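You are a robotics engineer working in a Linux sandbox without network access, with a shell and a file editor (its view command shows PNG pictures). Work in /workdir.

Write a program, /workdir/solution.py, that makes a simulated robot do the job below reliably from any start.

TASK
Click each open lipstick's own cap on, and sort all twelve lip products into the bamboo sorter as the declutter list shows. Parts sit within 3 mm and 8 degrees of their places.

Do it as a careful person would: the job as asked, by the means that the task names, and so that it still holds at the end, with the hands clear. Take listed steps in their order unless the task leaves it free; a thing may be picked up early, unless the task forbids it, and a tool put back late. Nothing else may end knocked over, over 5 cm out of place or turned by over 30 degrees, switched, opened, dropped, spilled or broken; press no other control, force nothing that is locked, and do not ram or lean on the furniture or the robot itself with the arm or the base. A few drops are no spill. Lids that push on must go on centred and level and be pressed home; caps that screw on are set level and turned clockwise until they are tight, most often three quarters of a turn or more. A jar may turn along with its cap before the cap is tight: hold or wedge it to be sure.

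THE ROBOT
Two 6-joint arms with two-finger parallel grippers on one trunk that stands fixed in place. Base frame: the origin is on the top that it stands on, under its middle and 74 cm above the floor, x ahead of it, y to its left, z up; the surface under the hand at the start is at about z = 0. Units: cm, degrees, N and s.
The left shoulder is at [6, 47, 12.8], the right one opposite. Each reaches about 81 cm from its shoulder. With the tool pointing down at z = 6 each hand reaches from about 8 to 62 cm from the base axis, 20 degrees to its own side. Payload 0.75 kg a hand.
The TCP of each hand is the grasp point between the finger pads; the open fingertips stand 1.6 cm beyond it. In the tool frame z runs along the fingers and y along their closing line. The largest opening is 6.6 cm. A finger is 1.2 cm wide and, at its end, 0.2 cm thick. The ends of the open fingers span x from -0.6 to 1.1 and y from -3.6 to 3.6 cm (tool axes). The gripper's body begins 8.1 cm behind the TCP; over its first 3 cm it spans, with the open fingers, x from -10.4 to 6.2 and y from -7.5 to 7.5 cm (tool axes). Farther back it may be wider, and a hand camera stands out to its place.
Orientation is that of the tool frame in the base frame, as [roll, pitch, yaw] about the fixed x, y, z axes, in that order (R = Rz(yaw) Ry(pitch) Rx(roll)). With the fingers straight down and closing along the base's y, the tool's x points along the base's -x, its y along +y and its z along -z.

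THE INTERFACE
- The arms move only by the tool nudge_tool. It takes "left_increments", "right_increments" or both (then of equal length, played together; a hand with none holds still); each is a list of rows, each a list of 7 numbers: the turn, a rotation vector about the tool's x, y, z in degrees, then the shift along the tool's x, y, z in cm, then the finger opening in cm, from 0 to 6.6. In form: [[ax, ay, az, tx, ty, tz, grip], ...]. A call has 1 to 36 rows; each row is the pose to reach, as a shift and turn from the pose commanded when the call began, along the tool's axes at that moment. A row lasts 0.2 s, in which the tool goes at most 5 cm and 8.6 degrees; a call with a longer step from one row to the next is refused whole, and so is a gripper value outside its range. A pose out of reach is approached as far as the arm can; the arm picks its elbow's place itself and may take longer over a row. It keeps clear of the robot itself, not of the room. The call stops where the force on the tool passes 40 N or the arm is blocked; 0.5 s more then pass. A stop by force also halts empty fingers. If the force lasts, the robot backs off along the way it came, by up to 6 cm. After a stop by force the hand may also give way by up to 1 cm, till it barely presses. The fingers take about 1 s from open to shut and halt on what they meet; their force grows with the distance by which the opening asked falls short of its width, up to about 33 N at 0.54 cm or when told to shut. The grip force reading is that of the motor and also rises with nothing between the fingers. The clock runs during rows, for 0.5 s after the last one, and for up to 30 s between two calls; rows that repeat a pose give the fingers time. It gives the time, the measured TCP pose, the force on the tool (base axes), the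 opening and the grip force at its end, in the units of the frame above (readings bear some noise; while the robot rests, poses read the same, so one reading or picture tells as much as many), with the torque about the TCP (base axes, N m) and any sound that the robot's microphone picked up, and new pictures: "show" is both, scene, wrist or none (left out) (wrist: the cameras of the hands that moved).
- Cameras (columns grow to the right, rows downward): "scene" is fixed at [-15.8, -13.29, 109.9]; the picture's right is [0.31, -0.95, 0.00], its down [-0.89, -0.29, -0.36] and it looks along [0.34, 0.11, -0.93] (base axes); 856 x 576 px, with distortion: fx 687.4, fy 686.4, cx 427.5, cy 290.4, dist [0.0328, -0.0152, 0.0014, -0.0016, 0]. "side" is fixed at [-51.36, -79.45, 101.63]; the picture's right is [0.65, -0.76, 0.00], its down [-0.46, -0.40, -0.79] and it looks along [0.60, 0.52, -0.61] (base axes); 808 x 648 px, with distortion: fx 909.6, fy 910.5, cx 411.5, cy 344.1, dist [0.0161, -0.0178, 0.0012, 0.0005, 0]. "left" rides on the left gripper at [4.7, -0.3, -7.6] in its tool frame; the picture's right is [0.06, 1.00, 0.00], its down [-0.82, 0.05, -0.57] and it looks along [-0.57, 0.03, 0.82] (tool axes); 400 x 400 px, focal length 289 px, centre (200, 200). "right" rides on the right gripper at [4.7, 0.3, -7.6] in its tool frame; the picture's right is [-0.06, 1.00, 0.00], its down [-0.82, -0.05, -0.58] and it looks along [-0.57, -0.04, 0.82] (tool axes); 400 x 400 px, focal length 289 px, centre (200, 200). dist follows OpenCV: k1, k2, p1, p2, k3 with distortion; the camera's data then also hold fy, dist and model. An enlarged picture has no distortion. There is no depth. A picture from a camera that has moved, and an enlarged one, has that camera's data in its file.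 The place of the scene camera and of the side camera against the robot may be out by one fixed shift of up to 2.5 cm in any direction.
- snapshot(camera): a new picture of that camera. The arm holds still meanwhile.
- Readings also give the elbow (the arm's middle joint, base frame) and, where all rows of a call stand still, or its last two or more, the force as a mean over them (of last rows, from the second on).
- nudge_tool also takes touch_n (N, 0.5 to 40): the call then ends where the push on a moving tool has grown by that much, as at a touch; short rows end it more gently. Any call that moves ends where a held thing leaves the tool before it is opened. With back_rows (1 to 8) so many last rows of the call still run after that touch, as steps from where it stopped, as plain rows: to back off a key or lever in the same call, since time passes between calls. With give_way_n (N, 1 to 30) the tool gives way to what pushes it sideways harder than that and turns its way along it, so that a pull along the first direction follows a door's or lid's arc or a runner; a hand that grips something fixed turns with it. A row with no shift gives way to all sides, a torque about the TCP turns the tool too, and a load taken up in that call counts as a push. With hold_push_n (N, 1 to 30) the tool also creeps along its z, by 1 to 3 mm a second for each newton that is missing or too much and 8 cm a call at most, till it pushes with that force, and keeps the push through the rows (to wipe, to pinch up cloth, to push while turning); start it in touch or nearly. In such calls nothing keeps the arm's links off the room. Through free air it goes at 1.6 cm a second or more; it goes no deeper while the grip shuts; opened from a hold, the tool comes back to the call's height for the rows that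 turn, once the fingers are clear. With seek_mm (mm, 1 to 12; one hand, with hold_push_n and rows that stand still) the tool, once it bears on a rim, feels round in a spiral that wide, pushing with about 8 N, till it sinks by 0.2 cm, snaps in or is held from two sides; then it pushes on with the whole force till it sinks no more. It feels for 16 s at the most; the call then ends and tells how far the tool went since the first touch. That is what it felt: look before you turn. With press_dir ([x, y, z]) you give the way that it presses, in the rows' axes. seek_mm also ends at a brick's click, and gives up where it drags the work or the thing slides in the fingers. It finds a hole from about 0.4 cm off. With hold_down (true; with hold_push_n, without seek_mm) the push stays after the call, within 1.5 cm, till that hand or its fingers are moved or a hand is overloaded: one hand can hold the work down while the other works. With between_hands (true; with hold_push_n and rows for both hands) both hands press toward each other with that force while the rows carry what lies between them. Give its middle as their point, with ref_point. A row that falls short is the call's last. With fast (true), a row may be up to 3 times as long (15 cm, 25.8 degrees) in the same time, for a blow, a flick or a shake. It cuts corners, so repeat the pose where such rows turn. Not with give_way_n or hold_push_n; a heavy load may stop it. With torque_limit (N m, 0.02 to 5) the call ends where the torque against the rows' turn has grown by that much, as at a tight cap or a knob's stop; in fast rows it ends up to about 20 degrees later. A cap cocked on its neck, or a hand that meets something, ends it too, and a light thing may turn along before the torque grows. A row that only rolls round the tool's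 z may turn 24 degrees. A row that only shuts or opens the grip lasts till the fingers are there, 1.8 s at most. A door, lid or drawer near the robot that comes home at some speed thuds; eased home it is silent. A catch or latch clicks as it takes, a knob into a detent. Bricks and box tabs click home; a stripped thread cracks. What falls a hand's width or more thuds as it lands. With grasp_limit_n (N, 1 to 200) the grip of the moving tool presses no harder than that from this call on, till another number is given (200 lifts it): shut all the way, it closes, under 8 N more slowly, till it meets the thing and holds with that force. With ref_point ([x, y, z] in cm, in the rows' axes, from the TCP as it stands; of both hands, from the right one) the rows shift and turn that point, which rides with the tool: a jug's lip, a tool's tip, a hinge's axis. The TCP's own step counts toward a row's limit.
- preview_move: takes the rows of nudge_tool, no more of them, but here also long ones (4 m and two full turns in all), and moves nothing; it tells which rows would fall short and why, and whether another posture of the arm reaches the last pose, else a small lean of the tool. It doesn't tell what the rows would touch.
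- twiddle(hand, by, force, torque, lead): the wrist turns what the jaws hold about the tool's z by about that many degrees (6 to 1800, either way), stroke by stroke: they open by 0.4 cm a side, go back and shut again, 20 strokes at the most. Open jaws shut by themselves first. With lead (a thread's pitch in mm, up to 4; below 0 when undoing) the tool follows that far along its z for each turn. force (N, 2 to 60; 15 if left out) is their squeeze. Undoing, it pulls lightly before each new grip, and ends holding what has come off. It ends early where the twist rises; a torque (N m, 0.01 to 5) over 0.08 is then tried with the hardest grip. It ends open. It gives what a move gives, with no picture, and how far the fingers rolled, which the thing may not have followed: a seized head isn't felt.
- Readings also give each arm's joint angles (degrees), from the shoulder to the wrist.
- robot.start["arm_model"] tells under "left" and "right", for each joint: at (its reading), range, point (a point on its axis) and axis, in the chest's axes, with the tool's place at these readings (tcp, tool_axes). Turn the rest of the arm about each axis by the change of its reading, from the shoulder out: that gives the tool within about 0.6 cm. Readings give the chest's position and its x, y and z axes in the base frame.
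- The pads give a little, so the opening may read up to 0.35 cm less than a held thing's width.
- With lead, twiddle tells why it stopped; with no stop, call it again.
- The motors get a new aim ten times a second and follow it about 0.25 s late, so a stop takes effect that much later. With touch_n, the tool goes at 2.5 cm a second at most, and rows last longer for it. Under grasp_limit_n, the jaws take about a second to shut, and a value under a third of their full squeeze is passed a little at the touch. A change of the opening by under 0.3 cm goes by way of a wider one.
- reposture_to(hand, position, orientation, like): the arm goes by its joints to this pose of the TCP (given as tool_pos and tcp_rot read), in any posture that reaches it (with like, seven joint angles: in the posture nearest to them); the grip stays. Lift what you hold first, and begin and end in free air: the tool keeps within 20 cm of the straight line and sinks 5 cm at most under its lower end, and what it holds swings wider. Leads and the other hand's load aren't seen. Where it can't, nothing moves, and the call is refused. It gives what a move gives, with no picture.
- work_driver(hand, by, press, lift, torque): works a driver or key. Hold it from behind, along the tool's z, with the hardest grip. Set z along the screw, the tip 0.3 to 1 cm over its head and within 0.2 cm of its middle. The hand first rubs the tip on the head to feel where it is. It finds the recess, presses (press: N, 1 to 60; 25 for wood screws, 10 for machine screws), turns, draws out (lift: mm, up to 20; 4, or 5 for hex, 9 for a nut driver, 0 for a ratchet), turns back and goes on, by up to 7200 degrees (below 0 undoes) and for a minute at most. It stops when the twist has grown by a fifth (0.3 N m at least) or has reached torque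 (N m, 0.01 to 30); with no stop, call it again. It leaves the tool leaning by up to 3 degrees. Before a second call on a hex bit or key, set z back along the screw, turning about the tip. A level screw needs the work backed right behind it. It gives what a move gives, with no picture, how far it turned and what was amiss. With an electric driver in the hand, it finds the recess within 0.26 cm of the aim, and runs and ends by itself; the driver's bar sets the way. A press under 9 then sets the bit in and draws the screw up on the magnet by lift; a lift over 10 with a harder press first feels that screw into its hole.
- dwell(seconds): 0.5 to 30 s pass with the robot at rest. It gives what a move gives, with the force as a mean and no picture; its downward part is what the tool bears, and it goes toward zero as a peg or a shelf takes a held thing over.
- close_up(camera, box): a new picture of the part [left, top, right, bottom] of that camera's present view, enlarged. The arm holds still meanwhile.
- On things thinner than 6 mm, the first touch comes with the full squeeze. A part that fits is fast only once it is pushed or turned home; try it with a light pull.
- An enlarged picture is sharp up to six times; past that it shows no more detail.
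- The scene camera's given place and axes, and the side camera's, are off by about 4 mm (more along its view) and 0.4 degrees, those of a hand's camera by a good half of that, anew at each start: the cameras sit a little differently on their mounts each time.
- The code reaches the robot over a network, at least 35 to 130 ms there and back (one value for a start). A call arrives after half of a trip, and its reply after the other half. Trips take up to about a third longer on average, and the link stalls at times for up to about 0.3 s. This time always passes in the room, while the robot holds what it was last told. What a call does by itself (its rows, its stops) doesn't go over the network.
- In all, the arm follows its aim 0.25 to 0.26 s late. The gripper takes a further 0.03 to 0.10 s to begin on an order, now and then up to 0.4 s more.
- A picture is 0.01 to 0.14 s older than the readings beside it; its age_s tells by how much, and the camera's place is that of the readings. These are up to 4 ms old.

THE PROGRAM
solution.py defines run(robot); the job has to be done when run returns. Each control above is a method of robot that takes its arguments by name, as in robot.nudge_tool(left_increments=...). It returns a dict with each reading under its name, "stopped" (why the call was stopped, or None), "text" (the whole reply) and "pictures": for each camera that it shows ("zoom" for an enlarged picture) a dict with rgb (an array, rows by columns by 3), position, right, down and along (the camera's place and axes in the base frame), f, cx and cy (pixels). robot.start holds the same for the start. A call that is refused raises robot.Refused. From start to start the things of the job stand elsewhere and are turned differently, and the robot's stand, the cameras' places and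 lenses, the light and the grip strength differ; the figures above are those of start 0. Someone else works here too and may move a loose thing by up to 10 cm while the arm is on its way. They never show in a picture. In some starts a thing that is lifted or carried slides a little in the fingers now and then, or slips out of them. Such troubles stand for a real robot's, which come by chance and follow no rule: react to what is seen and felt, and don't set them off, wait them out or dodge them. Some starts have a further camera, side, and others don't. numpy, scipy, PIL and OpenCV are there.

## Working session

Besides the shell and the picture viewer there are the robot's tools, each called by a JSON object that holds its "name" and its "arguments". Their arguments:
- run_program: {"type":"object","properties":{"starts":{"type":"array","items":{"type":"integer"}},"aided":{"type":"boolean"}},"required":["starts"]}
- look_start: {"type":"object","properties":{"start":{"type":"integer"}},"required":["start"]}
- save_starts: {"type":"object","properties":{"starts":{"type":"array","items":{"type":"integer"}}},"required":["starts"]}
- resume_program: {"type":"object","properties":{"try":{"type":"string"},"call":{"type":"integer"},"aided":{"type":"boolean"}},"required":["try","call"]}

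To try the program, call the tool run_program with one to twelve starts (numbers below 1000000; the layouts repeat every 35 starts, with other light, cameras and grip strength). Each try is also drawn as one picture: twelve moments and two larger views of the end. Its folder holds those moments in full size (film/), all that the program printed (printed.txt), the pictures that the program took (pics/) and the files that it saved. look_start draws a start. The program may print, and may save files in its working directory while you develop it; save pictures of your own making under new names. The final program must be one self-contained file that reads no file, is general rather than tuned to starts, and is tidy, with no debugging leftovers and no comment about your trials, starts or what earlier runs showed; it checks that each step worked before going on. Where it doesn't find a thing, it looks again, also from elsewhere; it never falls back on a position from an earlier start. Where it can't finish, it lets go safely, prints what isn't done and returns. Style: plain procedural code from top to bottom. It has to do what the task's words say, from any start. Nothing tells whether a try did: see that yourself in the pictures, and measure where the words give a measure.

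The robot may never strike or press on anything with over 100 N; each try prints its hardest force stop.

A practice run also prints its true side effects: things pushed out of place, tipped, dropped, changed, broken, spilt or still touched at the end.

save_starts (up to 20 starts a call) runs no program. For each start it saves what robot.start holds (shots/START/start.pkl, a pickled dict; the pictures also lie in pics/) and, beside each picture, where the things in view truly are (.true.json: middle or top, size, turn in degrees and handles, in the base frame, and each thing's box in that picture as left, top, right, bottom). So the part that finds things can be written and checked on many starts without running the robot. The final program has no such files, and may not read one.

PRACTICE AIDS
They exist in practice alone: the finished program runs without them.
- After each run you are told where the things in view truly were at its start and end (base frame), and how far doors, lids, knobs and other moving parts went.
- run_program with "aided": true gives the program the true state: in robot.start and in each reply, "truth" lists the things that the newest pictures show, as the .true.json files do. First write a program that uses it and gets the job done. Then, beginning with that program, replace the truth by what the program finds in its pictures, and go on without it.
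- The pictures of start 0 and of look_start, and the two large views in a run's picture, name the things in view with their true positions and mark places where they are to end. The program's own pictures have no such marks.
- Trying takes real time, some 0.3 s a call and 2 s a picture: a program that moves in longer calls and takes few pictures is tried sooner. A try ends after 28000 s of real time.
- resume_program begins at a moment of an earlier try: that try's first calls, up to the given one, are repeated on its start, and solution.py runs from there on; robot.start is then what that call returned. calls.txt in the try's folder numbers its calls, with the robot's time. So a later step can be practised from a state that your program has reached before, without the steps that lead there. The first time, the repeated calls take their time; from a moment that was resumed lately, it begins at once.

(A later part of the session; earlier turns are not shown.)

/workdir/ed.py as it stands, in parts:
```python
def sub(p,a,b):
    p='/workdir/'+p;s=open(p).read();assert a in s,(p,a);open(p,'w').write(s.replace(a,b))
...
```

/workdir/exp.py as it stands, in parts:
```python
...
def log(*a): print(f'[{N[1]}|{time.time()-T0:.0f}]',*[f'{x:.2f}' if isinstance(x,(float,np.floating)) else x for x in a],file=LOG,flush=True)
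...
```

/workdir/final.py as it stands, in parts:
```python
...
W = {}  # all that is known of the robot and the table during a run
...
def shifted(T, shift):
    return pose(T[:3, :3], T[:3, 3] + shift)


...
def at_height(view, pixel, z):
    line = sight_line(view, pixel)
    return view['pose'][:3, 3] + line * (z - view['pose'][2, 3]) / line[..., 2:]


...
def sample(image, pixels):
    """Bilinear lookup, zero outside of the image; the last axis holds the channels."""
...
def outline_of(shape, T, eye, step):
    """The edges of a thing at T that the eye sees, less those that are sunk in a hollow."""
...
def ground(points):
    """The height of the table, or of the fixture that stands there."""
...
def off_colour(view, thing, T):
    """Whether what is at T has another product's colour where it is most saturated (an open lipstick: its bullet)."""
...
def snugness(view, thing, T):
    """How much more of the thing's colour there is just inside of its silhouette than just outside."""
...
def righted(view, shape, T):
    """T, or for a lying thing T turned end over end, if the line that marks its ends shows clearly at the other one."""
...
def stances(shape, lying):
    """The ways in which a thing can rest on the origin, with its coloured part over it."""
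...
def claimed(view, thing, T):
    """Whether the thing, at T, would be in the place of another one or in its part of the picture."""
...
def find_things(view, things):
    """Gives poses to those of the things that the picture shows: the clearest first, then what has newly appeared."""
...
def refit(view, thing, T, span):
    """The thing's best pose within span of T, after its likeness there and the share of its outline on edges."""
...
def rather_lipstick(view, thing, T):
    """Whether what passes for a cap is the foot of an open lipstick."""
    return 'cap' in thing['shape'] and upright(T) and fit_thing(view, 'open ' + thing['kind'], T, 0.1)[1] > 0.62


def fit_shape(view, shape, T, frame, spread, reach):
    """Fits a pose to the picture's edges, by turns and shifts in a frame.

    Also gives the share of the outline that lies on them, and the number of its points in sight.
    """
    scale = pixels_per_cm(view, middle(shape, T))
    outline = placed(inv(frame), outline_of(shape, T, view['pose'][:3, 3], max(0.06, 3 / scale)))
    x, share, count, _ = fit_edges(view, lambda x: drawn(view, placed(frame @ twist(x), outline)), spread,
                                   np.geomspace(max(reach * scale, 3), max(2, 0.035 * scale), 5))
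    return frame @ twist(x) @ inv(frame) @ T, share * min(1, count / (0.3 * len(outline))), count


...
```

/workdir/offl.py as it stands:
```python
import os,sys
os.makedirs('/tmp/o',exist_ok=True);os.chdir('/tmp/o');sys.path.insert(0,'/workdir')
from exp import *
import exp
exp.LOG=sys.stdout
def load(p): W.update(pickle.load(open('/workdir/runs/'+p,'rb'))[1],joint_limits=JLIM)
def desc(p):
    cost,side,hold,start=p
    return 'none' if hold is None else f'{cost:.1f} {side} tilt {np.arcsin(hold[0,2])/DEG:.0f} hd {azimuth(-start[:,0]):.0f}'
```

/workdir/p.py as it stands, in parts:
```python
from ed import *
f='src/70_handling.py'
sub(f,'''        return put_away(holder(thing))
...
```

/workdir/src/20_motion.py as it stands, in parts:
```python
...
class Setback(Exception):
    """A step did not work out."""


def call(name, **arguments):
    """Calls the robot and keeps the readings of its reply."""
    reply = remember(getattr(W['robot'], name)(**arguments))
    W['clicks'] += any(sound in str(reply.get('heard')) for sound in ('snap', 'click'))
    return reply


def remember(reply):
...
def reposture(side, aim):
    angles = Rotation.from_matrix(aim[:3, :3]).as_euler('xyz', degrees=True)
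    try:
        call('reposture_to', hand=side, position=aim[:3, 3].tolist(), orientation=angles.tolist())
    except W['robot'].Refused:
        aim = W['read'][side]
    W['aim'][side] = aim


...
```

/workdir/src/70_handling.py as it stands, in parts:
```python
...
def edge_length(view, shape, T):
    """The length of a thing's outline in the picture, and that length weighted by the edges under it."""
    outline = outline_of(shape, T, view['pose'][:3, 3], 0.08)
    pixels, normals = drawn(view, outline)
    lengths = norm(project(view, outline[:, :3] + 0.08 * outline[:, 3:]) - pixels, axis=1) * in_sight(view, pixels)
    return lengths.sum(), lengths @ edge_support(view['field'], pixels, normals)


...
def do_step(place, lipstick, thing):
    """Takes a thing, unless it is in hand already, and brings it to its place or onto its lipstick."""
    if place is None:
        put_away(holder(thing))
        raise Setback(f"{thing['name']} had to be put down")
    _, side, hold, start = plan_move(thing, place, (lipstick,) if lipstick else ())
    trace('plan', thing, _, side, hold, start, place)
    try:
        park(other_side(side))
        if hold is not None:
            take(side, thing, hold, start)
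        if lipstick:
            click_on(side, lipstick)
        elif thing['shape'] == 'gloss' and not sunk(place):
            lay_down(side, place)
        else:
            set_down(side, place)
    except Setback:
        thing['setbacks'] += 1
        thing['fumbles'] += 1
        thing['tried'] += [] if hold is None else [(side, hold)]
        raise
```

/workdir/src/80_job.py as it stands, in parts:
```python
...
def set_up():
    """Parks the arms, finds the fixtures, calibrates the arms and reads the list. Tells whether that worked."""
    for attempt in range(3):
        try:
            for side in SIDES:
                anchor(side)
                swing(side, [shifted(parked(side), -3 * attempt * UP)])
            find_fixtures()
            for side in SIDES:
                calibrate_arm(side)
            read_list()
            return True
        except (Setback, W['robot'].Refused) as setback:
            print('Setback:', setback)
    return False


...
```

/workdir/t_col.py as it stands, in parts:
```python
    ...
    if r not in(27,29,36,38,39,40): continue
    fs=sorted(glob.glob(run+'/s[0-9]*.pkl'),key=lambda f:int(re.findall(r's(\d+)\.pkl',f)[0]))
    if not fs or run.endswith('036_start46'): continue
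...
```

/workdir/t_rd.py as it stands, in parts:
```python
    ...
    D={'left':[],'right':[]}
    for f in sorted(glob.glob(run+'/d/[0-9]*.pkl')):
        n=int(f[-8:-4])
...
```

```bash
cd /workdir && export OMP_NUM_THREADS=1 OPENBLAS_NUM_THREADS=1 && python3 - <<'E'
from ed import sub
sub('src/55_finding.py',"count / (0.3 * len(outline))), count","count / max(1, 0.3 * len(outline))), count")
sub('src/20_motion.py','''    """A step did not work out."""

''','''    """A step did not work out."""


SETBACKS = (Setback, ArithmeticError, ValueError, IndexError, cv2.error)  # a fit may break down on a poor picture

''')
sub('src/20_motion.py',"""    reply = remember(getattr(W['robot'], name)(**arguments))
""","""    try:
        reply = remember(getattr(W['robot'], name)(**arguments))
    except W['robot'].Refused as refusal:
        raise Setback(f'{name} was refused: {refusal}') from refusal
""")
sub('src/20_motion.py',"""    except W['robot'].Refused:
        aim""","""    except Setback:
        aim""")
sub('src/80_job.py',"except (Setback, W['robot'].Refused) as","except SETBACKS as")
sub('src/70_handling.py',"""    except Setback:
        thing['setbacks']""","""    except SETBACKS:
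        thing['setbacks']""")
E
./build.sh; python3 mkfinal.py; grep -n "except\|Refused" final.py; grep -n -A3 "^def unit" final.py
cat > /tmp/fz.py <<'E'
import sys; sys.path.insert(0,'/workdir')
from offl import *
import glob, lib, traceback, random, warnings
warnings.simplefilter('error')
lib.trace=lambda *a:0
seed=int(sys.argv[1]);random.seed(seed);rng=np.random.default_rng(seed)
runs=[r for r in glob.glob('/workdir/runs/05[3567]_*')]
t0=time.time();n=0;errs={};empty=0;finds=0
while time.time()-t0<150:
    r=random.choice(runs)
    st=sorted(glob.glob(r+'/s[0-9]*.pkl'),key=lambda f:int(os.path.basename(f)[1:-4]))
    load(os.path.relpath(random.choice(st),'/workdir/runs'))
    v=pickle.load(open(random.choice(glob.glob(r+'/d/[0-9]*.pkl')),'rb')); v['log']=np.log(v['rgb'].astype(np.float32)+6)
    lib.look_at=lambda *a:v
    try:
        if n%25==0:
            ts=random.sample(W['things'],2)
            for t in ts: t['pose']=None
            find_things(v,ts);finds+=1
        t=random.choice(W['things']);h,w=v['hidden'].shape
        p=at_height(v,rng.uniform(-.5,1.5,2)*[w,h],0)
        if rng.random()<.5: p[2]=ground(p)
        S=stances(t['shape'],rng.random()<.3) or stances(t['shape'],False)
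        T=shifted(random.choice(S),p)
        empty+=len(outline_of(t['shape'],T,v['pose'][:3,3],.3))==0
        sc,sh,T=refit(v,t,T,1.0);assert np.isfinite(T).all() and np.isfinite(sc+sh)
        off_colour(v,t,T);rather_lipstick(v,t,T);righted(v,t['shape'],T);snugness(v,t,T);edge_length(v,t['shape'],T);claimed(v,t,T)
    except Exception as e:
        k=traceback.format_exc()[-600:];errs[k]=errs.get(k,0)+1
    n+=1
print(n,finds,empty)
for k,c in errs.items(): print(c,k)
E
(python3 /tmp/fz.py 0 > /tmp/o0.txt 2>&1 & python3 /tmp/fz.py 1 > /tmp/o1.txt 2>&1; wait); cat /tmp/o0.txt /tmp/o1.txt
```

```text
undefined set() lines 2309 long 0
166:    except W['robot'].Refused as refusal:
242:    except Setback:
2073:    except SETBACKS:
2227:            except Setback:
2251:        except SETBACKS as setback:
2287:        except SETBACKS as setback:
2299:        except SETBACKS as setback:
49:def unit(v):
50-    return v / (norm(v, axis=-1, keepdims=True) + 1e-12)
51-
52-
Exception ignored in: <_io.FileIO name='/workdir/runs/057_start2143/s450.pkl' mode='rb' closefd=True>
Traceback (most recent call last):
  File "/workdir/offl.py", line 6, in load
    def load(p): W.update(pickle.load(open('/workdir/runs/'+p,'rb'))[1],joint_limits=JLIM)
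ResourceWarning: unclosed file <_io.BufferedReader name='/workdir/runs/057_start2143/s450.pkl'>
Exception ignored in: <_io.FileIO name='/workdir/runs/057_start2143/d/0307.pkl' mode='rb' closefd=True>
Traceback (most recent call last):
  File "/tmp/fz.py", line 13, in <module>
    v=pickle.load(open(random.choice(glob.glob(r+'/d/[0-9]*.pkl')),'rb')); v['log']=np.log(v['rgb'].astype(np.float32)+6)
ResourceWarning: unclosed file <_io.BufferedReader name='/workdir/runs/057_start2143/d/0307.pkl'>
Exception ignored in: <_io.FileIO name='/workdir/runs/057_start2144/s477.pkl' mode='rb' closefd=True>
Traceback (most recent call last):
  File "/workdir/offl.py", line 6, in load
    def load(p): W.update(pickle.load(open('/workdir/runs/'+p,'rb'))[1],joint_limits=JLIM)
ResourceWarning: unclosed file <_io.BufferedReader name='/workdir/runs/057_start2144/s477.pkl'>
Exception ignored in: <_io.FileIO name='/workdir/runs/057_start2144/d/0394.pkl' mode='rb' closefd=True>
Traceback (most recent call last):
  File "/tmp/fz.py", line 13, in <module>
    v=pickle.load(open(random.choice(glob.glob(r+'/d/[0-9]*.pkl')),'rb')); v['log']=np.log(v['rgb'].astype(np.float32)+6)
ResourceWarning: unclosed file <_io.BufferedReader name='/workdir/runs/057_start2144/d/0394.pkl'>
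Exception ignored in: <_io.FileIO name='/workdir/runs/053_start2127/s320.pkl' mode='rb' closefd=True>
Traceback (most recent call last):
  File "/workdir/offl.py", line 6, in load
    def load(p): W.update(pickle.load(open('/workdir/runs/'+p,'rb'))[1],joint_limits=JLIM)
ResourceWarning: unclosed file <_io.BufferedReader name='/workdir/runs/053_start2127/s320.pkl'>
Exception ignored in: <_io.FileIO name='/workdir/runs/053_start2127/d/0491.pkl' mode='rb' closefd=True>
Traceback (most recent call last):
  File "/tmp/fz.py", line 13, in <module>
    v=pickle.load(open(random.choice(glob.glob(r+'/d/[0-9]*.pkl')),'rb')); v['log']=np.log(v['rgb'].astype(np.float32)+6)
ResourceWarning: unclosed file <_io.BufferedReader name='/workdir/runs/053_start2127/d/0491.pkl'>
Exception ignored in: <_io.FileIO name='/workdir/runs/056_start2134/s188.pkl' mode='rb' closefd=True>
Traceback (most recent call last):
  File "/workdir/offl.py", line 6, in load
    def load(p): W.update(pickle.load(open('/workdir/runs/'+p,'rb'))[1],joint_limits=JLIM)
ResourceWarning: unclosed file <_io.BufferedReader name='/workdir/runs/056_start2134/s188.pkl'>
Exception ignored in: <_io.FileIO name='/workdir/runs/056_start2134/d/0231.pkl' mode='rb' closefd=True>
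Traceback (most recent call last):
  File "/tmp/fz.py", line 13, in <module>
    v=pickle.load(open(random.choice(glob.glob(r+'/d/[0-9]*.pkl')),'rb')); v['log']=np.log(v['rgb'].astype(np.float32)+6)
ResourceWarning: unclosed file <_io.BufferedReader name='/workdir/runs/056_start2134/d/0231.pkl'>
Exception ignored in: <_io.FileIO name='/workdir/runs/057_start2144/s157.pkl' mode='rb' closefd=True>
Traceback (most recent call last):
  File "/workdir/offl.py", line 6, in load
    def load(p): W.update(pickle.load(open('/workdir/runs/'+p,'rb'))[1],joint_limits=JLIM)
ResourceWarning: unclosed file <_io.BufferedReader name='/workdir/runs/057_start2144/s157.pkl'>
Exception ignored in: <_io.FileIO name='/workdir/runs/057_start2144/d/0486.pkl' mode='rb' closefd=True>
Traceback (most recent call last):
  File "/tmp/fz.py", line 13, in <module>
    v=pickle.load(open(random.choice(glob.glob(r+'/d/[0-9]*.pkl')),'rb')); v['log']=np.log(v['rgb'].astype(np.float32)+6)
ResourceWarning: unclosed file <_io.BufferedReader name='/workdir/runs/057_start2144/d/0486.pkl'>
Exception ignored in: <_io.FileIO name='/workdir/runs/053_start2129/s659.pkl' mode='rb' closefd=True>
Traceback (most recent call last):
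  File "/workdir/offl.py", line 6, in load
    def load(p): W.update(pickle.load(open('/workdir/runs/'+p,'rb'))[1],joint_limits=JLIM)
ResourceWarning: unclosed file <_io.BufferedReader name='/workdir/runs/053_start2129/s659.pkl'>
Exception ignored in: <_io.FileIO name='/workdir/runs/053_start2129/d/0067.pkl' mode='rb' closefd=True>
Traceback (most recent call last):
  File "/tmp/fz.py", line 13, in <module>
    v=pickle.load(open(random.choice(glob.glob(r+'/d/[0-9]*.pkl')),'rb')); v['log']=np.log(v['rgb'].astype(np.float32)+6)
ResourceWarning: unclosed file <_io.BufferedReader name='/workdir/runs/053_start2129/d/0067.pkl'>
Exception ignored in: <_io.FileIO name='/workdir/runs/057_start2134/s393.pkl' mode='rb' closefd=True>
Traceback (most recent call last):
  File "/workdir/offl.py", line 6, in load
    def load(p): W.update(pickle.load(open('/workdir/runs/'+p,'rb'))[1],joint_limits=JLIM)
ResourceWarning: unclosed file <_io.BufferedReader name='/workdir/runs/057_start2134/s393.pkl'>
Exception ignored in: <_io.FileIO name='/workdir/runs/057_start2134/d/0079.pkl' mode='rb' closefd=True>
Traceback (most recent call last):
  File "/tmp/fz.py", line 13, in <module>
    v=pickle.load(open(random.choice(glob.glob(r+'/d/[0-9]*.pkl')),'rb')); v['log']=np.log(v['rgb'].astype(np.float32)+6)
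ResourceWarning: unclosed file <_io.BufferedReader name='/workdir/runs/057_start2134/d/0079.pkl'>
Exception ignored in: <_io.FileIO name='/workdir/runs/057_start2145/s526.pkl' mode='rb' closefd=True>
Traceback (most recent call last):
  File "/workdir/offl.py", line 6, in load
    def load(p): W.update(pickle.load(open('/workdir/runs/'+p,'rb'))[1],joint_limits=JLIM)
ResourceWarning: unclosed file <_io.BufferedReader name='/workdir/runs/057_start2145/s526.pkl'>
Exception ignored in: <_io.FileIO name='/workdir/runs/057_start2145/d/0432.pkl' mode='rb' closefd=True>
Traceback (most recent call last):
  File "/tmp/fz.py", line 13, in <module>
    v=pickle.load(open(random.choice(glob.glob(r+'/d/[0-9]*.pkl')),'rb')); v['log']=np.log(v['rgb'].astype(np.float32)+6)
ResourceWarning: unclosed file <_io.BufferedReader name='/workdir/runs/057_start2145/d/0432.pkl'>
Exception ignored in: <_io.FileIO name='/workdir/runs/056_start2142/s136.pkl' mode='rb' closefd=True>
Traceback (most recent call last):
  File "/workdir/offl.py", line 6, in load
    def load(p): W.update(pickle.load(open('/workdir/runs/'+p,'rb'))[1],joint_limits=JLIM)
ResourceWarning: unclosed file <_io.BufferedReader name='/workdir/runs/056_start2142/s136.pkl'>
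Exception ignored in: <_io.FileIO name='/workdir/runs/056_start2142/d/0667.pkl' mode='rb' closefd=True>
Traceback (most recent call last):
  File "/tmp/fz.py", line 13, in <module>
    v=pickle.load(open(random.choice(glob.glob(r+'/d/[0-9]*.pkl')),'rb')); v['log']=np.log(v['rgb'].astype(np.float32)+6)
ResourceWarning: unclosed file <_io.BufferedReader name='/workdir/runs/056_start2142/d/0667.pkl'>
Exception ignored in: <_io.FileIO name='/workdir/runs/057_start2145/s419.pkl' mode='rb' closefd=True>
Traceback (most recent call last):
  File "/workdir/offl.py", line 6, in load
    def load(p): W.update(pickle.load(open('/workdir/runs/'+p,'rb'))[1],joint_limits=JLIM)
ResourceWarning: unclosed file <_io.BufferedReader name='/workdir/runs/057_start2145/s419.pkl'>
Exception ignored in: <_io.FileIO name='/workdir/runs/057_start2145/d/0718.pkl' mode='rb' closefd=True>
Traceback (most recent call last):
  File "/tmp/fz.py", line 13, in <module>
    v=pickle.load(open(random.choice(glob.glob(r+'/d/[0-9]*.pkl')),'rb')); v['log']=np.log(v['rgb'].astype(np.float32)+6)
ResourceWarning: unclosed file <_io.BufferedReader name='/workdir/runs/057_start2145/d/0718.pkl'>
Exception ignored in: <_io.FileIO name='/workdir/runs/055_start2130/s251.pkl' mode='rb' closefd=True>
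Traceback (most recent call last):
  File "/workdir/offl.py", line 6, in load
    def load(p): W.update(pickle.load(open('/workdir/runs/'+p,'rb'))[1],joint_limits=JLIM)
ResourceWarning: unclosed file <_io.BufferedReader name='/workdir/runs/055_start2130/s251.pkl'>
Exception ignored in: <_io.FileIO name='/workdir/runs/055_start2130/d/0363.pkl' mode='rb' closefd=True>
Traceback (most recent call last):
  File "/tmp/fz.py", line 13, in <module>
    v=pickle.load(open(random.choice(glob.glob(r+'/d/[0-9]*.pkl')),'rb')); v['log']=np.log(v['rgb'].astype(np.float32)+6)
ResourceWarning: unclosed file <_io.BufferedReader name='/workdir/runs/055_start2130/d/0363.pkl'>
Exception ignored in: <_io.FileIO name='/workdir/runs/053_start2127/s533.pkl' mode='rb' closefd=True>
Traceback (most recent call last):
  File "/workdir/offl.py", line 6, in load
    def load(p): W.update(pickle.load(open('/workdir/runs/'+p,'rb'))[1],joint_limits=JLIM)
ResourceWarning: unclosed file <_io.BufferedReader name='/workdir/runs/053_start2127/s533.pkl'>
Exception ignored in: <_io.FileIO name='/workdir/runs/053_start2127/d/0479.pkl' mode='rb' closefd=True>
Traceback (most recent call last):
  File "/tmp/fz.py", line 13, in <module>
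    v=pickle.load(open(random.choice(glob.glob(r+'/d/[0-9]*.pkl')),'rb')); v['log']=np.log(v['rgb'].astype(np.float32)+6)
ResourceWarning: unclosed file <_io.BufferedReader name='/workdir/runs/053_start2127/d/0479.pkl'>
Exception ignored in: <_io.FileIO name='/workdir/runs/053_start2129/s1055.pkl' mode='rb' closefd=True>
Traceback (most recent call last):
  File "/workdir/offl.py", line 6, in load
    def load(p): W.update(pickle.load(open('/workdir/runs/'+p,'rb'))[1],joint_limits=JLIM)
ResourceWarning: unclosed file <_io.BufferedReader name='/workdir/runs/053_start2129/s1055.pkl'>
Exception ignored in: <_io.FileIO name='/workdir/runs/053_start2129/d/0872.pkl' mode='rb' closefd=True>
Traceback (most recent call last):
  File "/tmp/fz.py", line 13, in <module>
    v=pickle.load(open(random.choice(glob.glob(r+'/d/[0-9]*.pkl')),'rb')); v['log']=np.log(v['rgb'].astype(np.float32)+6)
ResourceWarning: unclosed file <_io.BufferedReader name='/workdir/runs/053_start2129/d/0872.pkl'>
Exception ignored in: <_io.FileIO name='/workdir/runs/057_start2144/s533.pkl' mode='rb' closefd=True>
Traceback (most recent call last):
  File "/workdir/offl.py", line 6, in load
    def load(p): W.update(pickle.load(open('/workdir/runs/'+p,'rb'))[1],joint_limits=JLIM)
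ResourceWarning: unclosed file <_io.BufferedReader name='/workdir/runs/057_start2144/s533.pkl'>
Exception ignored in: <_io.FileIO name='/workdir/runs/057_start2144/d/0614.pkl' mode='rb' closefd=True>
Traceback (most recent call last):
  File "/tmp/fz.py", line 13, in <module>
    v=pickle.load(open(random.choice(glob.glob(r+'/d/[0-9]*.pkl')),'rb')); v['log']=np.log(v['rgb'].astype(np.float32)+6)
ResourceWarning: unclosed file <_io.BufferedReader name='/workdir/runs/057_start2144/d/0614.pkl'>
Exception ignored in: <_io.FileIO name='/workdir/runs/053_start2129/s957.pkl' mode='rb' closefd=True>
Traceback (most recent call last):
  File "/workdir/offl.py", line 6, in load
    def load(p): W.update(pickle.load(open('/workdir/runs/'+p,'rb'))[1],joint_limits=JLIM)
ResourceWarning: unclosed file <_io.BufferedReader name='/workdir/runs/053_start2129/s957.pkl'>
Exception ignored in: <_io.FileIO name='/workdir/runs/053_start2129/d/0332.pkl' mode='rb' closefd=True>
Traceback (most recent call last):
  File "/tmp/fz.py", line 13, in <module>
    v=pickle.load(open(random.choice(glob.glob(r+'/d/[0-9]*.pkl')),'rb')); v['log']=np.log(v['rgb'].astype(np.float32)+6)
ResourceWarning: unclosed file <_io.BufferedReader name='/workdir/runs/053_start2129/d/0332.pkl'>
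Exception ignored in: <_io.FileIO name='/workdir/runs/057_start2144/s447.pkl' mode='rb' closefd=True>
Traceback (most recent call last):
  File "/workdir/offl.py", line 6, in load
    def load(p): W.update(pickle.load(open('/workdir/runs/'+p,'rb'))[1],joint_limits=JLIM)
ResourceWarning: unclosed file <_io.BufferedReader name='/workdir/runs/057_start2144/s447.pkl'>
Exception ignored in: <_io.FileIO name='/workdir/runs/057_start2144/d/0085.pkl' mode='rb' closefd=True>
Traceback (most recent call last):
  File "/tmp/fz.py", line 13, in <module>
    v=pickle.load(open(random.choice(glob.glob(r+'/d/[0-9]*.pkl')),'rb')); v['log']=np.log(v['rgb'].astype(np.float32)+6)
ResourceWarning: unclosed file <_io.BufferedReader name='/workdir/runs/057_start2144/d/0085.pkl'>
Exception ignored in: <_io.FileIO name='/workdir/runs/053_start2129/s732.pkl' mode='rb' closefd=True>
Traceback (most recent call last):
  File "/workdir/offl.py", line 6, in load
    def load(p): W.update(pickle.load(open('/workdir/runs/'+p,'rb'))[1],joint_limits=JLIM)
ResourceWarning: unclosed file <_io.BufferedReader name='/workdir/runs/053_start2129/s732.pkl'>
Exception ignored in: <_io.FileIO name='/workdir/runs/053_start2129/d/0064.pkl' mode='rb' closefd=True>
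Traceback (most recent call last):
  File "/tmp/fz.py", line 13, in <module>
    v=pickle.load(open(random.choice(glob.glob(r+'/d/[0-9]*.pkl')),'rb')); v['log']=np.log(v['rgb'].astype(np.float32)+6)
ResourceWarning: unclosed file <_io.BufferedReader name='/workdir/runs/053_start2129/d/0064.pkl'>
Exception ignored in: <_io.FileIO name='/workdir/runs/055_start2131/s228.pkl' mode='rb' closefd=True>
Traceback (most recent call last):
  File "/workdir/offl.py", line 6, in load
    def load(p): W.update(pickle.load(open('/workdir/runs/'+p,'rb'))[1],joint_limits=JLIM)
ResourceWarning: unclosed file <_io.BufferedReader name='/workdir/runs/055_start2131/s228.pkl'>
Exception ignored in: <_io.FileIO name='/workdir/runs/055_start2131/d/0211.pkl' mode='rb' closefd=True>
Traceback (most recent call last):
  File "/tmp/fz.py", line 13, in <module>
    v=pickle.load(open(random.choice(glob.glob(r+'/d/[0-9]*.pkl')),'rb')); v['log']=np.log(v['rgb'].astype(np.float32)+6)
ResourceWarning: unclosed file <_io.BufferedReader name='/workdir/runs/055_start2131/d/0211.pkl'>
Exception ignored in: <_io.FileIO name='/workdir/runs/057_start2145/s125.pkl' mode='rb' closefd=True>
Traceback (most recent call last):
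  File "/workdir/offl.py", line 6, in load
    def load(p): W.update(pickle.load(open('/workdir/runs/'+p,'rb'))[1],joint_limits=JLIM)
ResourceWarning: unclosed file <_io.BufferedReader name='/workdir/runs/057_start2145/s125.pkl'>
Exception ignored in: <_io.FileIO name='/workdir/runs/057_start2145/d/0109.pkl' mode='rb' closefd=True>
Traceback (most recent call last):
  File "/tmp/fz.py", line 13, in <module>
    v=pickle.load(open(random.choice(glob.glob(r+'/d/[0-9]*.pkl')),'rb')); v['log']=np.log(v['rgb'].astype(np.float32)+6)
ResourceWarning: unclosed file <_io.BufferedReader name='/workdir/runs/057_start2145/d/0109.pkl'>
Exception ignored in: <_io.FileIO name='/workdir/runs/053_start2125/s131.pkl' mode='rb' closefd=True>
< truncated lines 204-19235 >
...=np.log(v['rgb'].astype(np.float32)+6)
ResourceWarning: unclosed file <_io.BufferedReader name='/workdir/runs/055_start2131/d/0269.pkl'>
Exception ignored in: <_io.FileIO name='/workdir/runs/056_start2159/s523.pkl' mode='rb' closefd=True>
Traceback (most recent call last):
  File "/workdir/offl.py", line 6, in load
    def load(p): W.update(pickle.load(open('/workdir/runs/'+p,'rb'))[1],joint_limits=JLIM)
ResourceWarning: unclosed file <_io.BufferedReader name='/workdir/runs/056_start2159/s523.pkl'>
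Exception ignored in: <_io.FileIO name='/workdir/runs/056_start2159/d/0370.pkl' mode='rb' closefd=True>
Traceback (most recent call last):
  File "/tmp/fz.py", line 13, in <module>
    v=pickle.load(open(random.choice(glob.glob(r+'/d/[0-9]*.pkl')),'rb')); v['log']=np.log(v['rgb'].astype(np.float32)+6)
ResourceWarning: unclosed file <_io.BufferedReader name='/workdir/runs/056_start2159/d/0370.pkl'>
Exception ignored in: <_io.FileIO name='/workdir/runs/057_start2144/s633.pkl' mode='rb' closefd=True>
Traceback (most recent call last):
  File "/workdir/offl.py", line 6, in load
    def load(p): W.update(pickle.load(open('/workdir/runs/'+p,'rb'))[1],joint_limits=JLIM)
ResourceWarning: unclosed file <_io.BufferedReader name='/workdir/runs/057_start2144/s633.pkl'>
Exception ignored in: <_io.FileIO name='/workdir/runs/057_start2144/d/0137.pkl' mode='rb' closefd=True>
Traceback (most recent call last):
  File "/tmp/fz.py", line 13, in <module>
    v=pickle.load(open(random.choice(glob.glob(r+'/d/[0-9]*.pkl')),'rb')); v['log']=np.log(v['rgb'].astype(np.float32)+6)
ResourceWarning: unclosed file <_io.BufferedReader name='/workdir/runs/057_start2144/d/0137.pkl'>
Exception ignored in: <_io.FileIO name='/workdir/runs/053_start2125/s101.pkl' mode='rb' closefd=True>
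Traceback (most recent call last):
  File "/workdir/offl.py", line 6, in load
    def load(p): W.update(pickle.load(open('/workdir/runs/'+p,'rb'))[1],joint_limits=JLIM)
ResourceWarning: unclosed file <_io.BufferedReader name='/workdir/runs/053_start2125/s101.pkl'>
Exception ignored in: <_io.FileIO name='/workdir/runs/053_start2125/d/0647.pkl' mode='rb' closefd=True>
Traceback (most recent call last):
  File "/tmp/fz.py", line 13, in <module>
    v=pickle.load(open(random.choice(glob.glob(r+'/d/[0-9]*.pkl')),'rb')); v['log']=np.log(v['rgb'].astype(np.float32)+6)
ResourceWarning: unclosed file <_io.BufferedReader name='/workdir/runs/053_start2125/d/0647.pkl'>
Exception ignored in: <_io.FileIO name='/workdir/runs/053_start2129/s70.pkl' mode='rb' closefd=True>
Traceback (most recent call last):
  File "/workdir/offl.py", line 6, in load
    def load(p): W.update(pickle.load(open('/workdir/runs/'+p,'rb'))[1],joint_limits=JLIM)
ResourceWarning: unclosed file <_io.BufferedReader name='/workdir/runs/053_start2129/s70.pkl'>
Exception ignored in: <_io.FileIO name='/workdir/runs/053_start2129/d/0174.pkl' mode='rb' closefd=True>
Traceback (most recent call last):
  File "/tmp/fz.py", line 13, in <module>
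    v=pickle.load(open(random.choice(glob.glob(r+'/d/[0-9]*.pkl')),'rb')); v['log']=np.log(v['rgb'].astype(np.float32)+6)
ResourceWarning: unclosed file <_io.BufferedReader name='/workdir/runs/053_start2129/d/0174.pkl'>
Exception ignored in: <_io.FileIO name='/workdir/runs/056_start2146/s262.pkl' mode='rb' closefd=True>
Traceback (most recent call last):
  File "/workdir/offl.py", line 6, in load
    def load(p): W.update(pickle.load(open('/workdir/runs/'+p,'rb'))[1],joint_limits=JLIM)
ResourceWarning: unclosed file <_io.BufferedReader name='/workdir/runs/056_start2146/s262.pkl'>
Exception ignored in: <_io.FileIO name='/workdir/runs/056_start2146/d/0499.pkl' mode='rb' closefd=True>
Traceback (most recent call last):
  File "/tmp/fz.py", line 13, in <module>
    v=pickle.load(open(random.choice(glob.glob(r+'/d/[0-9]*.pkl')),'rb')); v['log']=np.log(v['rgb'].astype(np.float32)+6)
ResourceWarning: unclosed file <_io.BufferedReader name='/workdir/runs/056_start2146/d/0499.pkl'>
Exception ignored in: <_io.FileIO name='/workdir/runs/057_start2145/s547.pkl' mode='rb' closefd=True>
Traceback (most recent call last):
  File "/workdir/offl.py", line 6, in load
    def load(p): W.update(pickle.load(open('/workdir/runs/'+p,'rb'))[1],joint_limits=JLIM)
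ResourceWarning: unclosed file <_io.BufferedReader name='/workdir/runs/057_start2145/s547.pkl'>
Exception ignored in: <_io.FileIO name='/workdir/runs/057_start2145/d/0455.pkl' mode='rb' closefd=True>
Traceback (most recent call last):
  File "/tmp/fz.py", line 13, in <module>
    v=pickle.load(open(random.choice(glob.glob(r+'/d/[0-9]*.pkl')),'rb')); v['log']=np.log(v['rgb'].astype(np.float32)+6)
ResourceWarning: unclosed file <_io.BufferedReader name='/workdir/runs/057_start2145/d/0455.pkl'>
Exception ignored in: <_io.FileIO name='/workdir/runs/057_start2144/s68.pkl' mode='rb' closefd=True>
Traceback (most recent call last):
  File "/workdir/offl.py", line 6, in load
    def load(p): W.update(pickle.load(open('/workdir/runs/'+p,'rb'))[1],joint_limits=JLIM)
ResourceWarning: unclosed file <_io.BufferedReader name='/workdir/runs/057_start2144/s68.pkl'>
Exception ignored in: <_io.FileIO name='/workdir/runs/057_start2144/d/0131.pkl' mode='rb' closefd=True>
Traceback (most recent call last):
  File "/tmp/fz.py", line 13, in <module>
    v=pickle.load(open(random.choice(glob.glob(r+'/d/[0-9]*.pkl')),'rb')); v['log']=np.log(v['rgb'].astype(np.float32)+6)
ResourceWarning: unclosed file <_io.BufferedReader name='/workdir/runs/057_start2144/d/0131.pkl'>
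Exception ignored in: <_io.FileIO name='/workdir/runs/055_start2133/s275.pkl' mode='rb' closefd=True>
Traceback (most recent call last):
  File "/workdir/offl.py", line 6, in load
    def load(p): W.update(pickle.load(open('/workdir/runs/'+p,'rb'))[1],joint_limits=JLIM)
ResourceWarning: unclosed file <_io.BufferedReader name='/workdir/runs/055_start2133/s275.pkl'>
Exception ignored in: <_io.FileIO name='/workdir/runs/055_start2133/d/0149.pkl' mode='rb' closefd=True>
Traceback (most recent call last):
  File "/tmp/fz.py", line 13, in <module>
    v=pickle.load(open(random.choice(glob.glob(r+'/d/[0-9]*.pkl')),'rb')); v['log']=np.log(v['rgb'].astype(np.float32)+6)
ResourceWarning: unclosed file <_io.BufferedReader name='/workdir/runs/055_start2133/d/0149.pkl'>
Exception ignored in: <_io.FileIO name='/workdir/runs/056_start2146/s74.pkl' mode='rb' closefd=True>
Traceback (most recent call last):
  File "/workdir/offl.py", line 6, in load
    def load(p): W.update(pickle.load(open('/workdir/runs/'+p,'rb'))[1],joint_limits=JLIM)
ResourceWarning: unclosed file <_io.BufferedReader name='/workdir/runs/056_start2146/s74.pkl'>
Exception ignored in: <_io.FileIO name='/workdir/runs/056_start2146/d/0248.pkl' mode='rb' closefd=True>
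Traceback (most recent call last):
  File "/tmp/fz.py", line 13, in <module>
    v=pickle.load(open(random.choice(glob.glob(r+'/d/[0-9]*.pkl')),'rb')); v['log']=np.log(v['rgb'].astype(np.float32)+6)
ResourceWarning: unclosed file <_io.BufferedReader name='/workdir/runs/056_start2146/d/0248.pkl'>
Exception ignored in: <_io.FileIO name='/workdir/runs/055_start2133/s302.pkl' mode='rb' closefd=True>
Traceback (most recent call last):
  File "/workdir/offl.py", line 6, in load
    def load(p): W.update(pickle.load(open('/workdir/runs/'+p,'rb'))[1],joint_limits=JLIM)
ResourceWarning: unclosed file <_io.BufferedReader name='/workdir/runs/055_start2133/s302.pkl'>
Exception ignored in: <_io.FileIO name='/workdir/runs/055_start2133/d/0081.pkl' mode='rb' closefd=True>
Traceback (most recent call last):
  File "/tmp/fz.py", line 13, in <module>
    v=pickle.load(open(random.choice(glob.glob(r+'/d/[0-9]*.pkl')),'rb')); v['log']=np.log(v['rgb'].astype(np.float32)+6)
ResourceWarning: unclosed file <_io.BufferedReader name='/workdir/runs/055_start2133/d/0081.pkl'>
Exception ignored in: <_io.FileIO name='/workdir/runs/055_start2132/s429.pkl' mode='rb' closefd=True>
Traceback (most recent call last):
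  File "/workdir/offl.py", line 6, in load
    def load(p): W.update(pickle.load(open('/workdir/runs/'+p,'rb'))[1],joint_limits=JLIM)
ResourceWarning: unclosed file <_io.BufferedReader name='/workdir/runs/055_start2132/s429.pkl'>
Exception ignored in: <_io.FileIO name='/workdir/runs/055_start2132/d/0647.pkl' mode='rb' closefd=True>
Traceback (most recent call last):
  File "/tmp/fz.py", line 13, in <module>
    v=pickle.load(open(random.choice(glob.glob(r+'/d/[0-9]*.pkl')),'rb')); v['log']=np.log(v['rgb'].astype(np.float32)+6)
ResourceWarning: unclosed file <_io.BufferedReader name='/workdir/runs/055_start2132/d/0647.pkl'>
Exception ignored in: <_io.FileIO name='/workdir/runs/057_start2144/s185.pkl' mode='rb' closefd=True>
Traceback (most recent call last):
  File "/workdir/offl.py", line 6, in load
    def load(p): W.update(pickle.load(open('/workdir/runs/'+p,'rb'))[1],joint_limits=JLIM)
ResourceWarning: unclosed file <_io.BufferedReader name='/workdir/runs/057_start2144/s185.pkl'>
Exception ignored in: <_io.FileIO name='/workdir/runs/057_start2144/d/0098.pkl' mode='rb' closefd=True>
Traceback (most recent call last):
  File "/tmp/fz.py", line 13, in <module>
    v=pickle.load(open(random.choice(glob.glob(r+'/d/[0-9]*.pkl')),'rb')); v['log']=np.log(v['rgb'].astype(np.float32)+6)
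ResourceWarning: unclosed file <_io.BufferedReader name='/workdir/runs/057_start2144/d/0098.pkl'>
Exception ignored in: <_io.FileIO name='/workdir/runs/056_start2146/s304.pkl' mode='rb' closefd=True>
Traceback (most recent call last):
  File "/workdir/offl.py", line 6, in load
    def load(p): W.update(pickle.load(open('/workdir/runs/'+p,'rb'))[1],joint_limits=JLIM)
ResourceWarning: unclosed file <_io.BufferedReader name='/workdir/runs/056_start2146/s304.pkl'>
Exception ignored in: <_io.FileIO name='/workdir/runs/056_start2146/d/0250.pkl' mode='rb' closefd=True>
Traceback (most recent call last):
  File "/tmp/fz.py", line 13, in <module>
    v=pickle.load(open(random.choice(glob.glob(r+'/d/[0-9]*.pkl')),'rb')); v['log']=np.log(v['rgb'].astype(np.float32)+6)
ResourceWarning: unclosed file <_io.BufferedReader name='/workdir/runs/056_start2146/d/0250.pkl'>
Exception ignored in: <_io.FileIO name='/workdir/runs/056_start2159/s410.pkl' mode='rb' closefd=True>
Traceback (most recent call last):
  File "/workdir/offl.py", line 6, in load
    def load(p): W.update(pickle.load(open('/workdir/runs/'+p,'rb'))[1],joint_limits=JLIM)
ResourceWarning: unclosed file <_io.BufferedReader name='/workdir/runs/056_start2159/s410.pkl'>
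Exception ignored in: <_io.FileIO name='/workdir/runs/056_start2159/d/0498.pkl' mode='rb' closefd=True>
Traceback (most recent call last):
  File "/tmp/fz.py", line 13, in <module>
    v=pickle.load(open(random.choice(glob.glob(r+'/d/[0-9]*.pkl')),'rb')); v['log']=np.log(v['rgb'].astype(np.float32)+6)
ResourceWarning: unclosed file <_io.BufferedReader name='/workdir/runs/056_start2159/d/0498.pkl'>
Exception ignored in: <_io.FileIO name='/workdir/runs/057_start2143/s505.pkl' mode='rb' closefd=True>
Traceback (most recent call last):
  File "/workdir/offl.py", line 6, in load
    def load(p): W.update(pickle.load(open('/workdir/runs/'+p,'rb'))[1],joint_limits=JLIM)
ResourceWarning: unclosed file <_io.BufferedReader name='/workdir/runs/057_start2143/s505.pkl'>
Exception ignored in: <_io.FileIO name='/workdir/runs/057_start2143/d/0072.pkl' mode='rb' closefd=True>
Traceback (most recent call last):
  File "/tmp/fz.py", line 13, in <module>
    v=pickle.load(open(random.choice(glob.glob(r+'/d/[0-9]*.pkl')),'rb')); v['log']=np.log(v['rgb'].astype(np.float32)+6)
ResourceWarning: unclosed file <_io.BufferedReader name='/workdir/runs/057_start2143/d/0072.pkl'>
Exception ignored in: <_io.FileIO name='/workdir/runs/057_start2145/s547.pkl' mode='rb' closefd=True>
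Traceback (most recent call last):
  File "/workdir/offl.py", line 6, in load
    def load(p): W.update(pickle.load(open('/workdir/runs/'+p,'rb'))[1],joint_limits=JLIM)
ResourceWarning: unclosed file <_io.BufferedReader name='/workdir/runs/057_start2145/s547.pkl'>
Exception ignored in: <_io.FileIO name='/workdir/runs/057_start2145/d/0523.pkl' mode='rb' closefd=True>
Traceback (most recent call last):
  File "/tmp/fz.py", line 13, in <module>
    v=pickle.load(open(random.choice(glob.glob(r+'/d/[0-9]*.pkl')),'rb')); v['log']=np.log(v['rgb'].astype(np.float32)+6)
ResourceWarning: unclosed file <_io.BufferedReader name='/workdir/runs/057_start2145/d/0523.pkl'>
Exception ignored in: <_io.FileIO name='/workdir/runs/057_start2145/s639.pkl' mode='rb' closefd=True>
Traceback (most recent call last):
  File "/workdir/offl.py", line 6, in load
    def load(p): W.update(pickle.load(open('/workdir/runs/'+p,'rb'))[1],joint_limits=JLIM)
ResourceWarning: unclosed file <_io.BufferedReader name='/workdir/runs/057_start2145/s639.pkl'>
Exception ignored in: <_io.FileIO name='/workdir/runs/057_start2145/d/0704.pkl' mode='rb' closefd=True>
Traceback (most recent call last):
  File "/tmp/fz.py", line 13, in <module>
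    v=pickle.load(open(random.choice(glob.glob(r+'/d/[0-9]*.pkl')),'rb')); v['log']=np.log(v['rgb'].astype(np.float32)+6)
ResourceWarning: unclosed file <_io.BufferedReader name='/workdir/runs/057_start2145/d/0704.pkl'>
Exception ignored in: <_io.FileIO name='/workdir/runs/053_start2127/s423.pkl' mode='rb' closefd=True>
Traceback (most recent call last):
  File "/workdir/offl.py", line 6, in load
    def load(p): W.update(pickle.load(open('/workdir/runs/'+p,'rb'))[1],joint_limits=JLIM)
ResourceWarning: unclosed file <_io.BufferedReader name='/workdir/runs/053_start2127/s423.pkl'>
Exception ignored in: <_io.FileIO name='/workdir/runs/053_start2127/d/0398.pkl' mode='rb' closefd=True>
Traceback (most recent call last):
  File "/tmp/fz.py", line 13, in <module>
    v=pickle.load(open(random.choice(glob.glob(r+'/d/[0-9]*.pkl')),'rb')); v['log']=np.log(v['rgb'].astype(np.float32)+6)
ResourceWarning: unclosed file <_io.BufferedReader name='/workdir/runs/053_start2127/d/0398.pkl'>
1026 41 43
1           ~~~~~~~~~~~~^^^^^^^^^^
  File "/workdir/lib.py", line 1084, in plausibility
    doubt = 0.7 ** sum(norm((T - wrong)[:3, 3]) < 1 and upright(T) == upright(wrong) for wrong in thing['refuted'])
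                   ~~~^^^^^^^^^^^^^^^^^^^^^^^^^^^^^^^^^^^^^^^^^^^^^^^^^^^^^^^^^^^^^^^^^^^^^^^^^^^^^^^^^^^^^^^^^^^^^
  File "/workdir/lib.py", line 1084, in <genexpr>
    doubt = 0.7 ** sum(norm((T - wrong)[:3, 3]) < 1 and upright(T) == upright(wrong) for wrong in thing['refuted'])
                             ~~^~~~~~~
ValueError: operands could not be broadcast together with shapes (4,4) (3,) 

Exception ignored in: <_io.FileIO name='log.txt' mode='wb' closefd=True>
ResourceWarning: unclosed file <_io.TextIOWrapper name='log.txt' mode='w' encoding='UTF-8'>
Exception ignored in: <_io.FileIO name='joints.txt' mode='wb' closefd=True>
ResourceWarning: unclosed file <_io.TextIOWrapper name='joints.txt' mode='w' encoding='UTF-8'>
```

```bash
cd /workdir && grep -hE "^[0-9]+ [0-9]+ [0-9]+$|^[A-Za-z.]*(Error|error|RuntimeWarning)" /tmp/o0.txt /tmp/o1.txt | cut -c1-160 | sort | uniq -c; grep -n "refuted" final.py | cut -c1-150; cp final.py solution.py; cmp final.py solution.py
```

```text
      1 1026 41 43
      1 913 36 44
      2 ValueError: operands could not be broadcast together with shapes (4,4) (3,) 
910:                 'pose': None, 'last_place': None, 'refuted': [], 'tried': [],
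914:            cap = dict(thing, name=name + "'s cap", shape=kind + ' cap', refuted=[], tried=[])
1088:    doubt = 0.7 ** sum(norm((T - wrong)[:3, 3]) < 1 and upright(T) == upright(wrong) for wrong in thing['refuted'])
1724:    thing['refuted'].append(thing['pose'])
1832:    thing.update(in_hand=in_hand, pose=None, refuted=[], fumbles=0, misses=0)
2259:                if thing['pose'] is not None and not is_sorted(thing) and not thing['refuted']]
```

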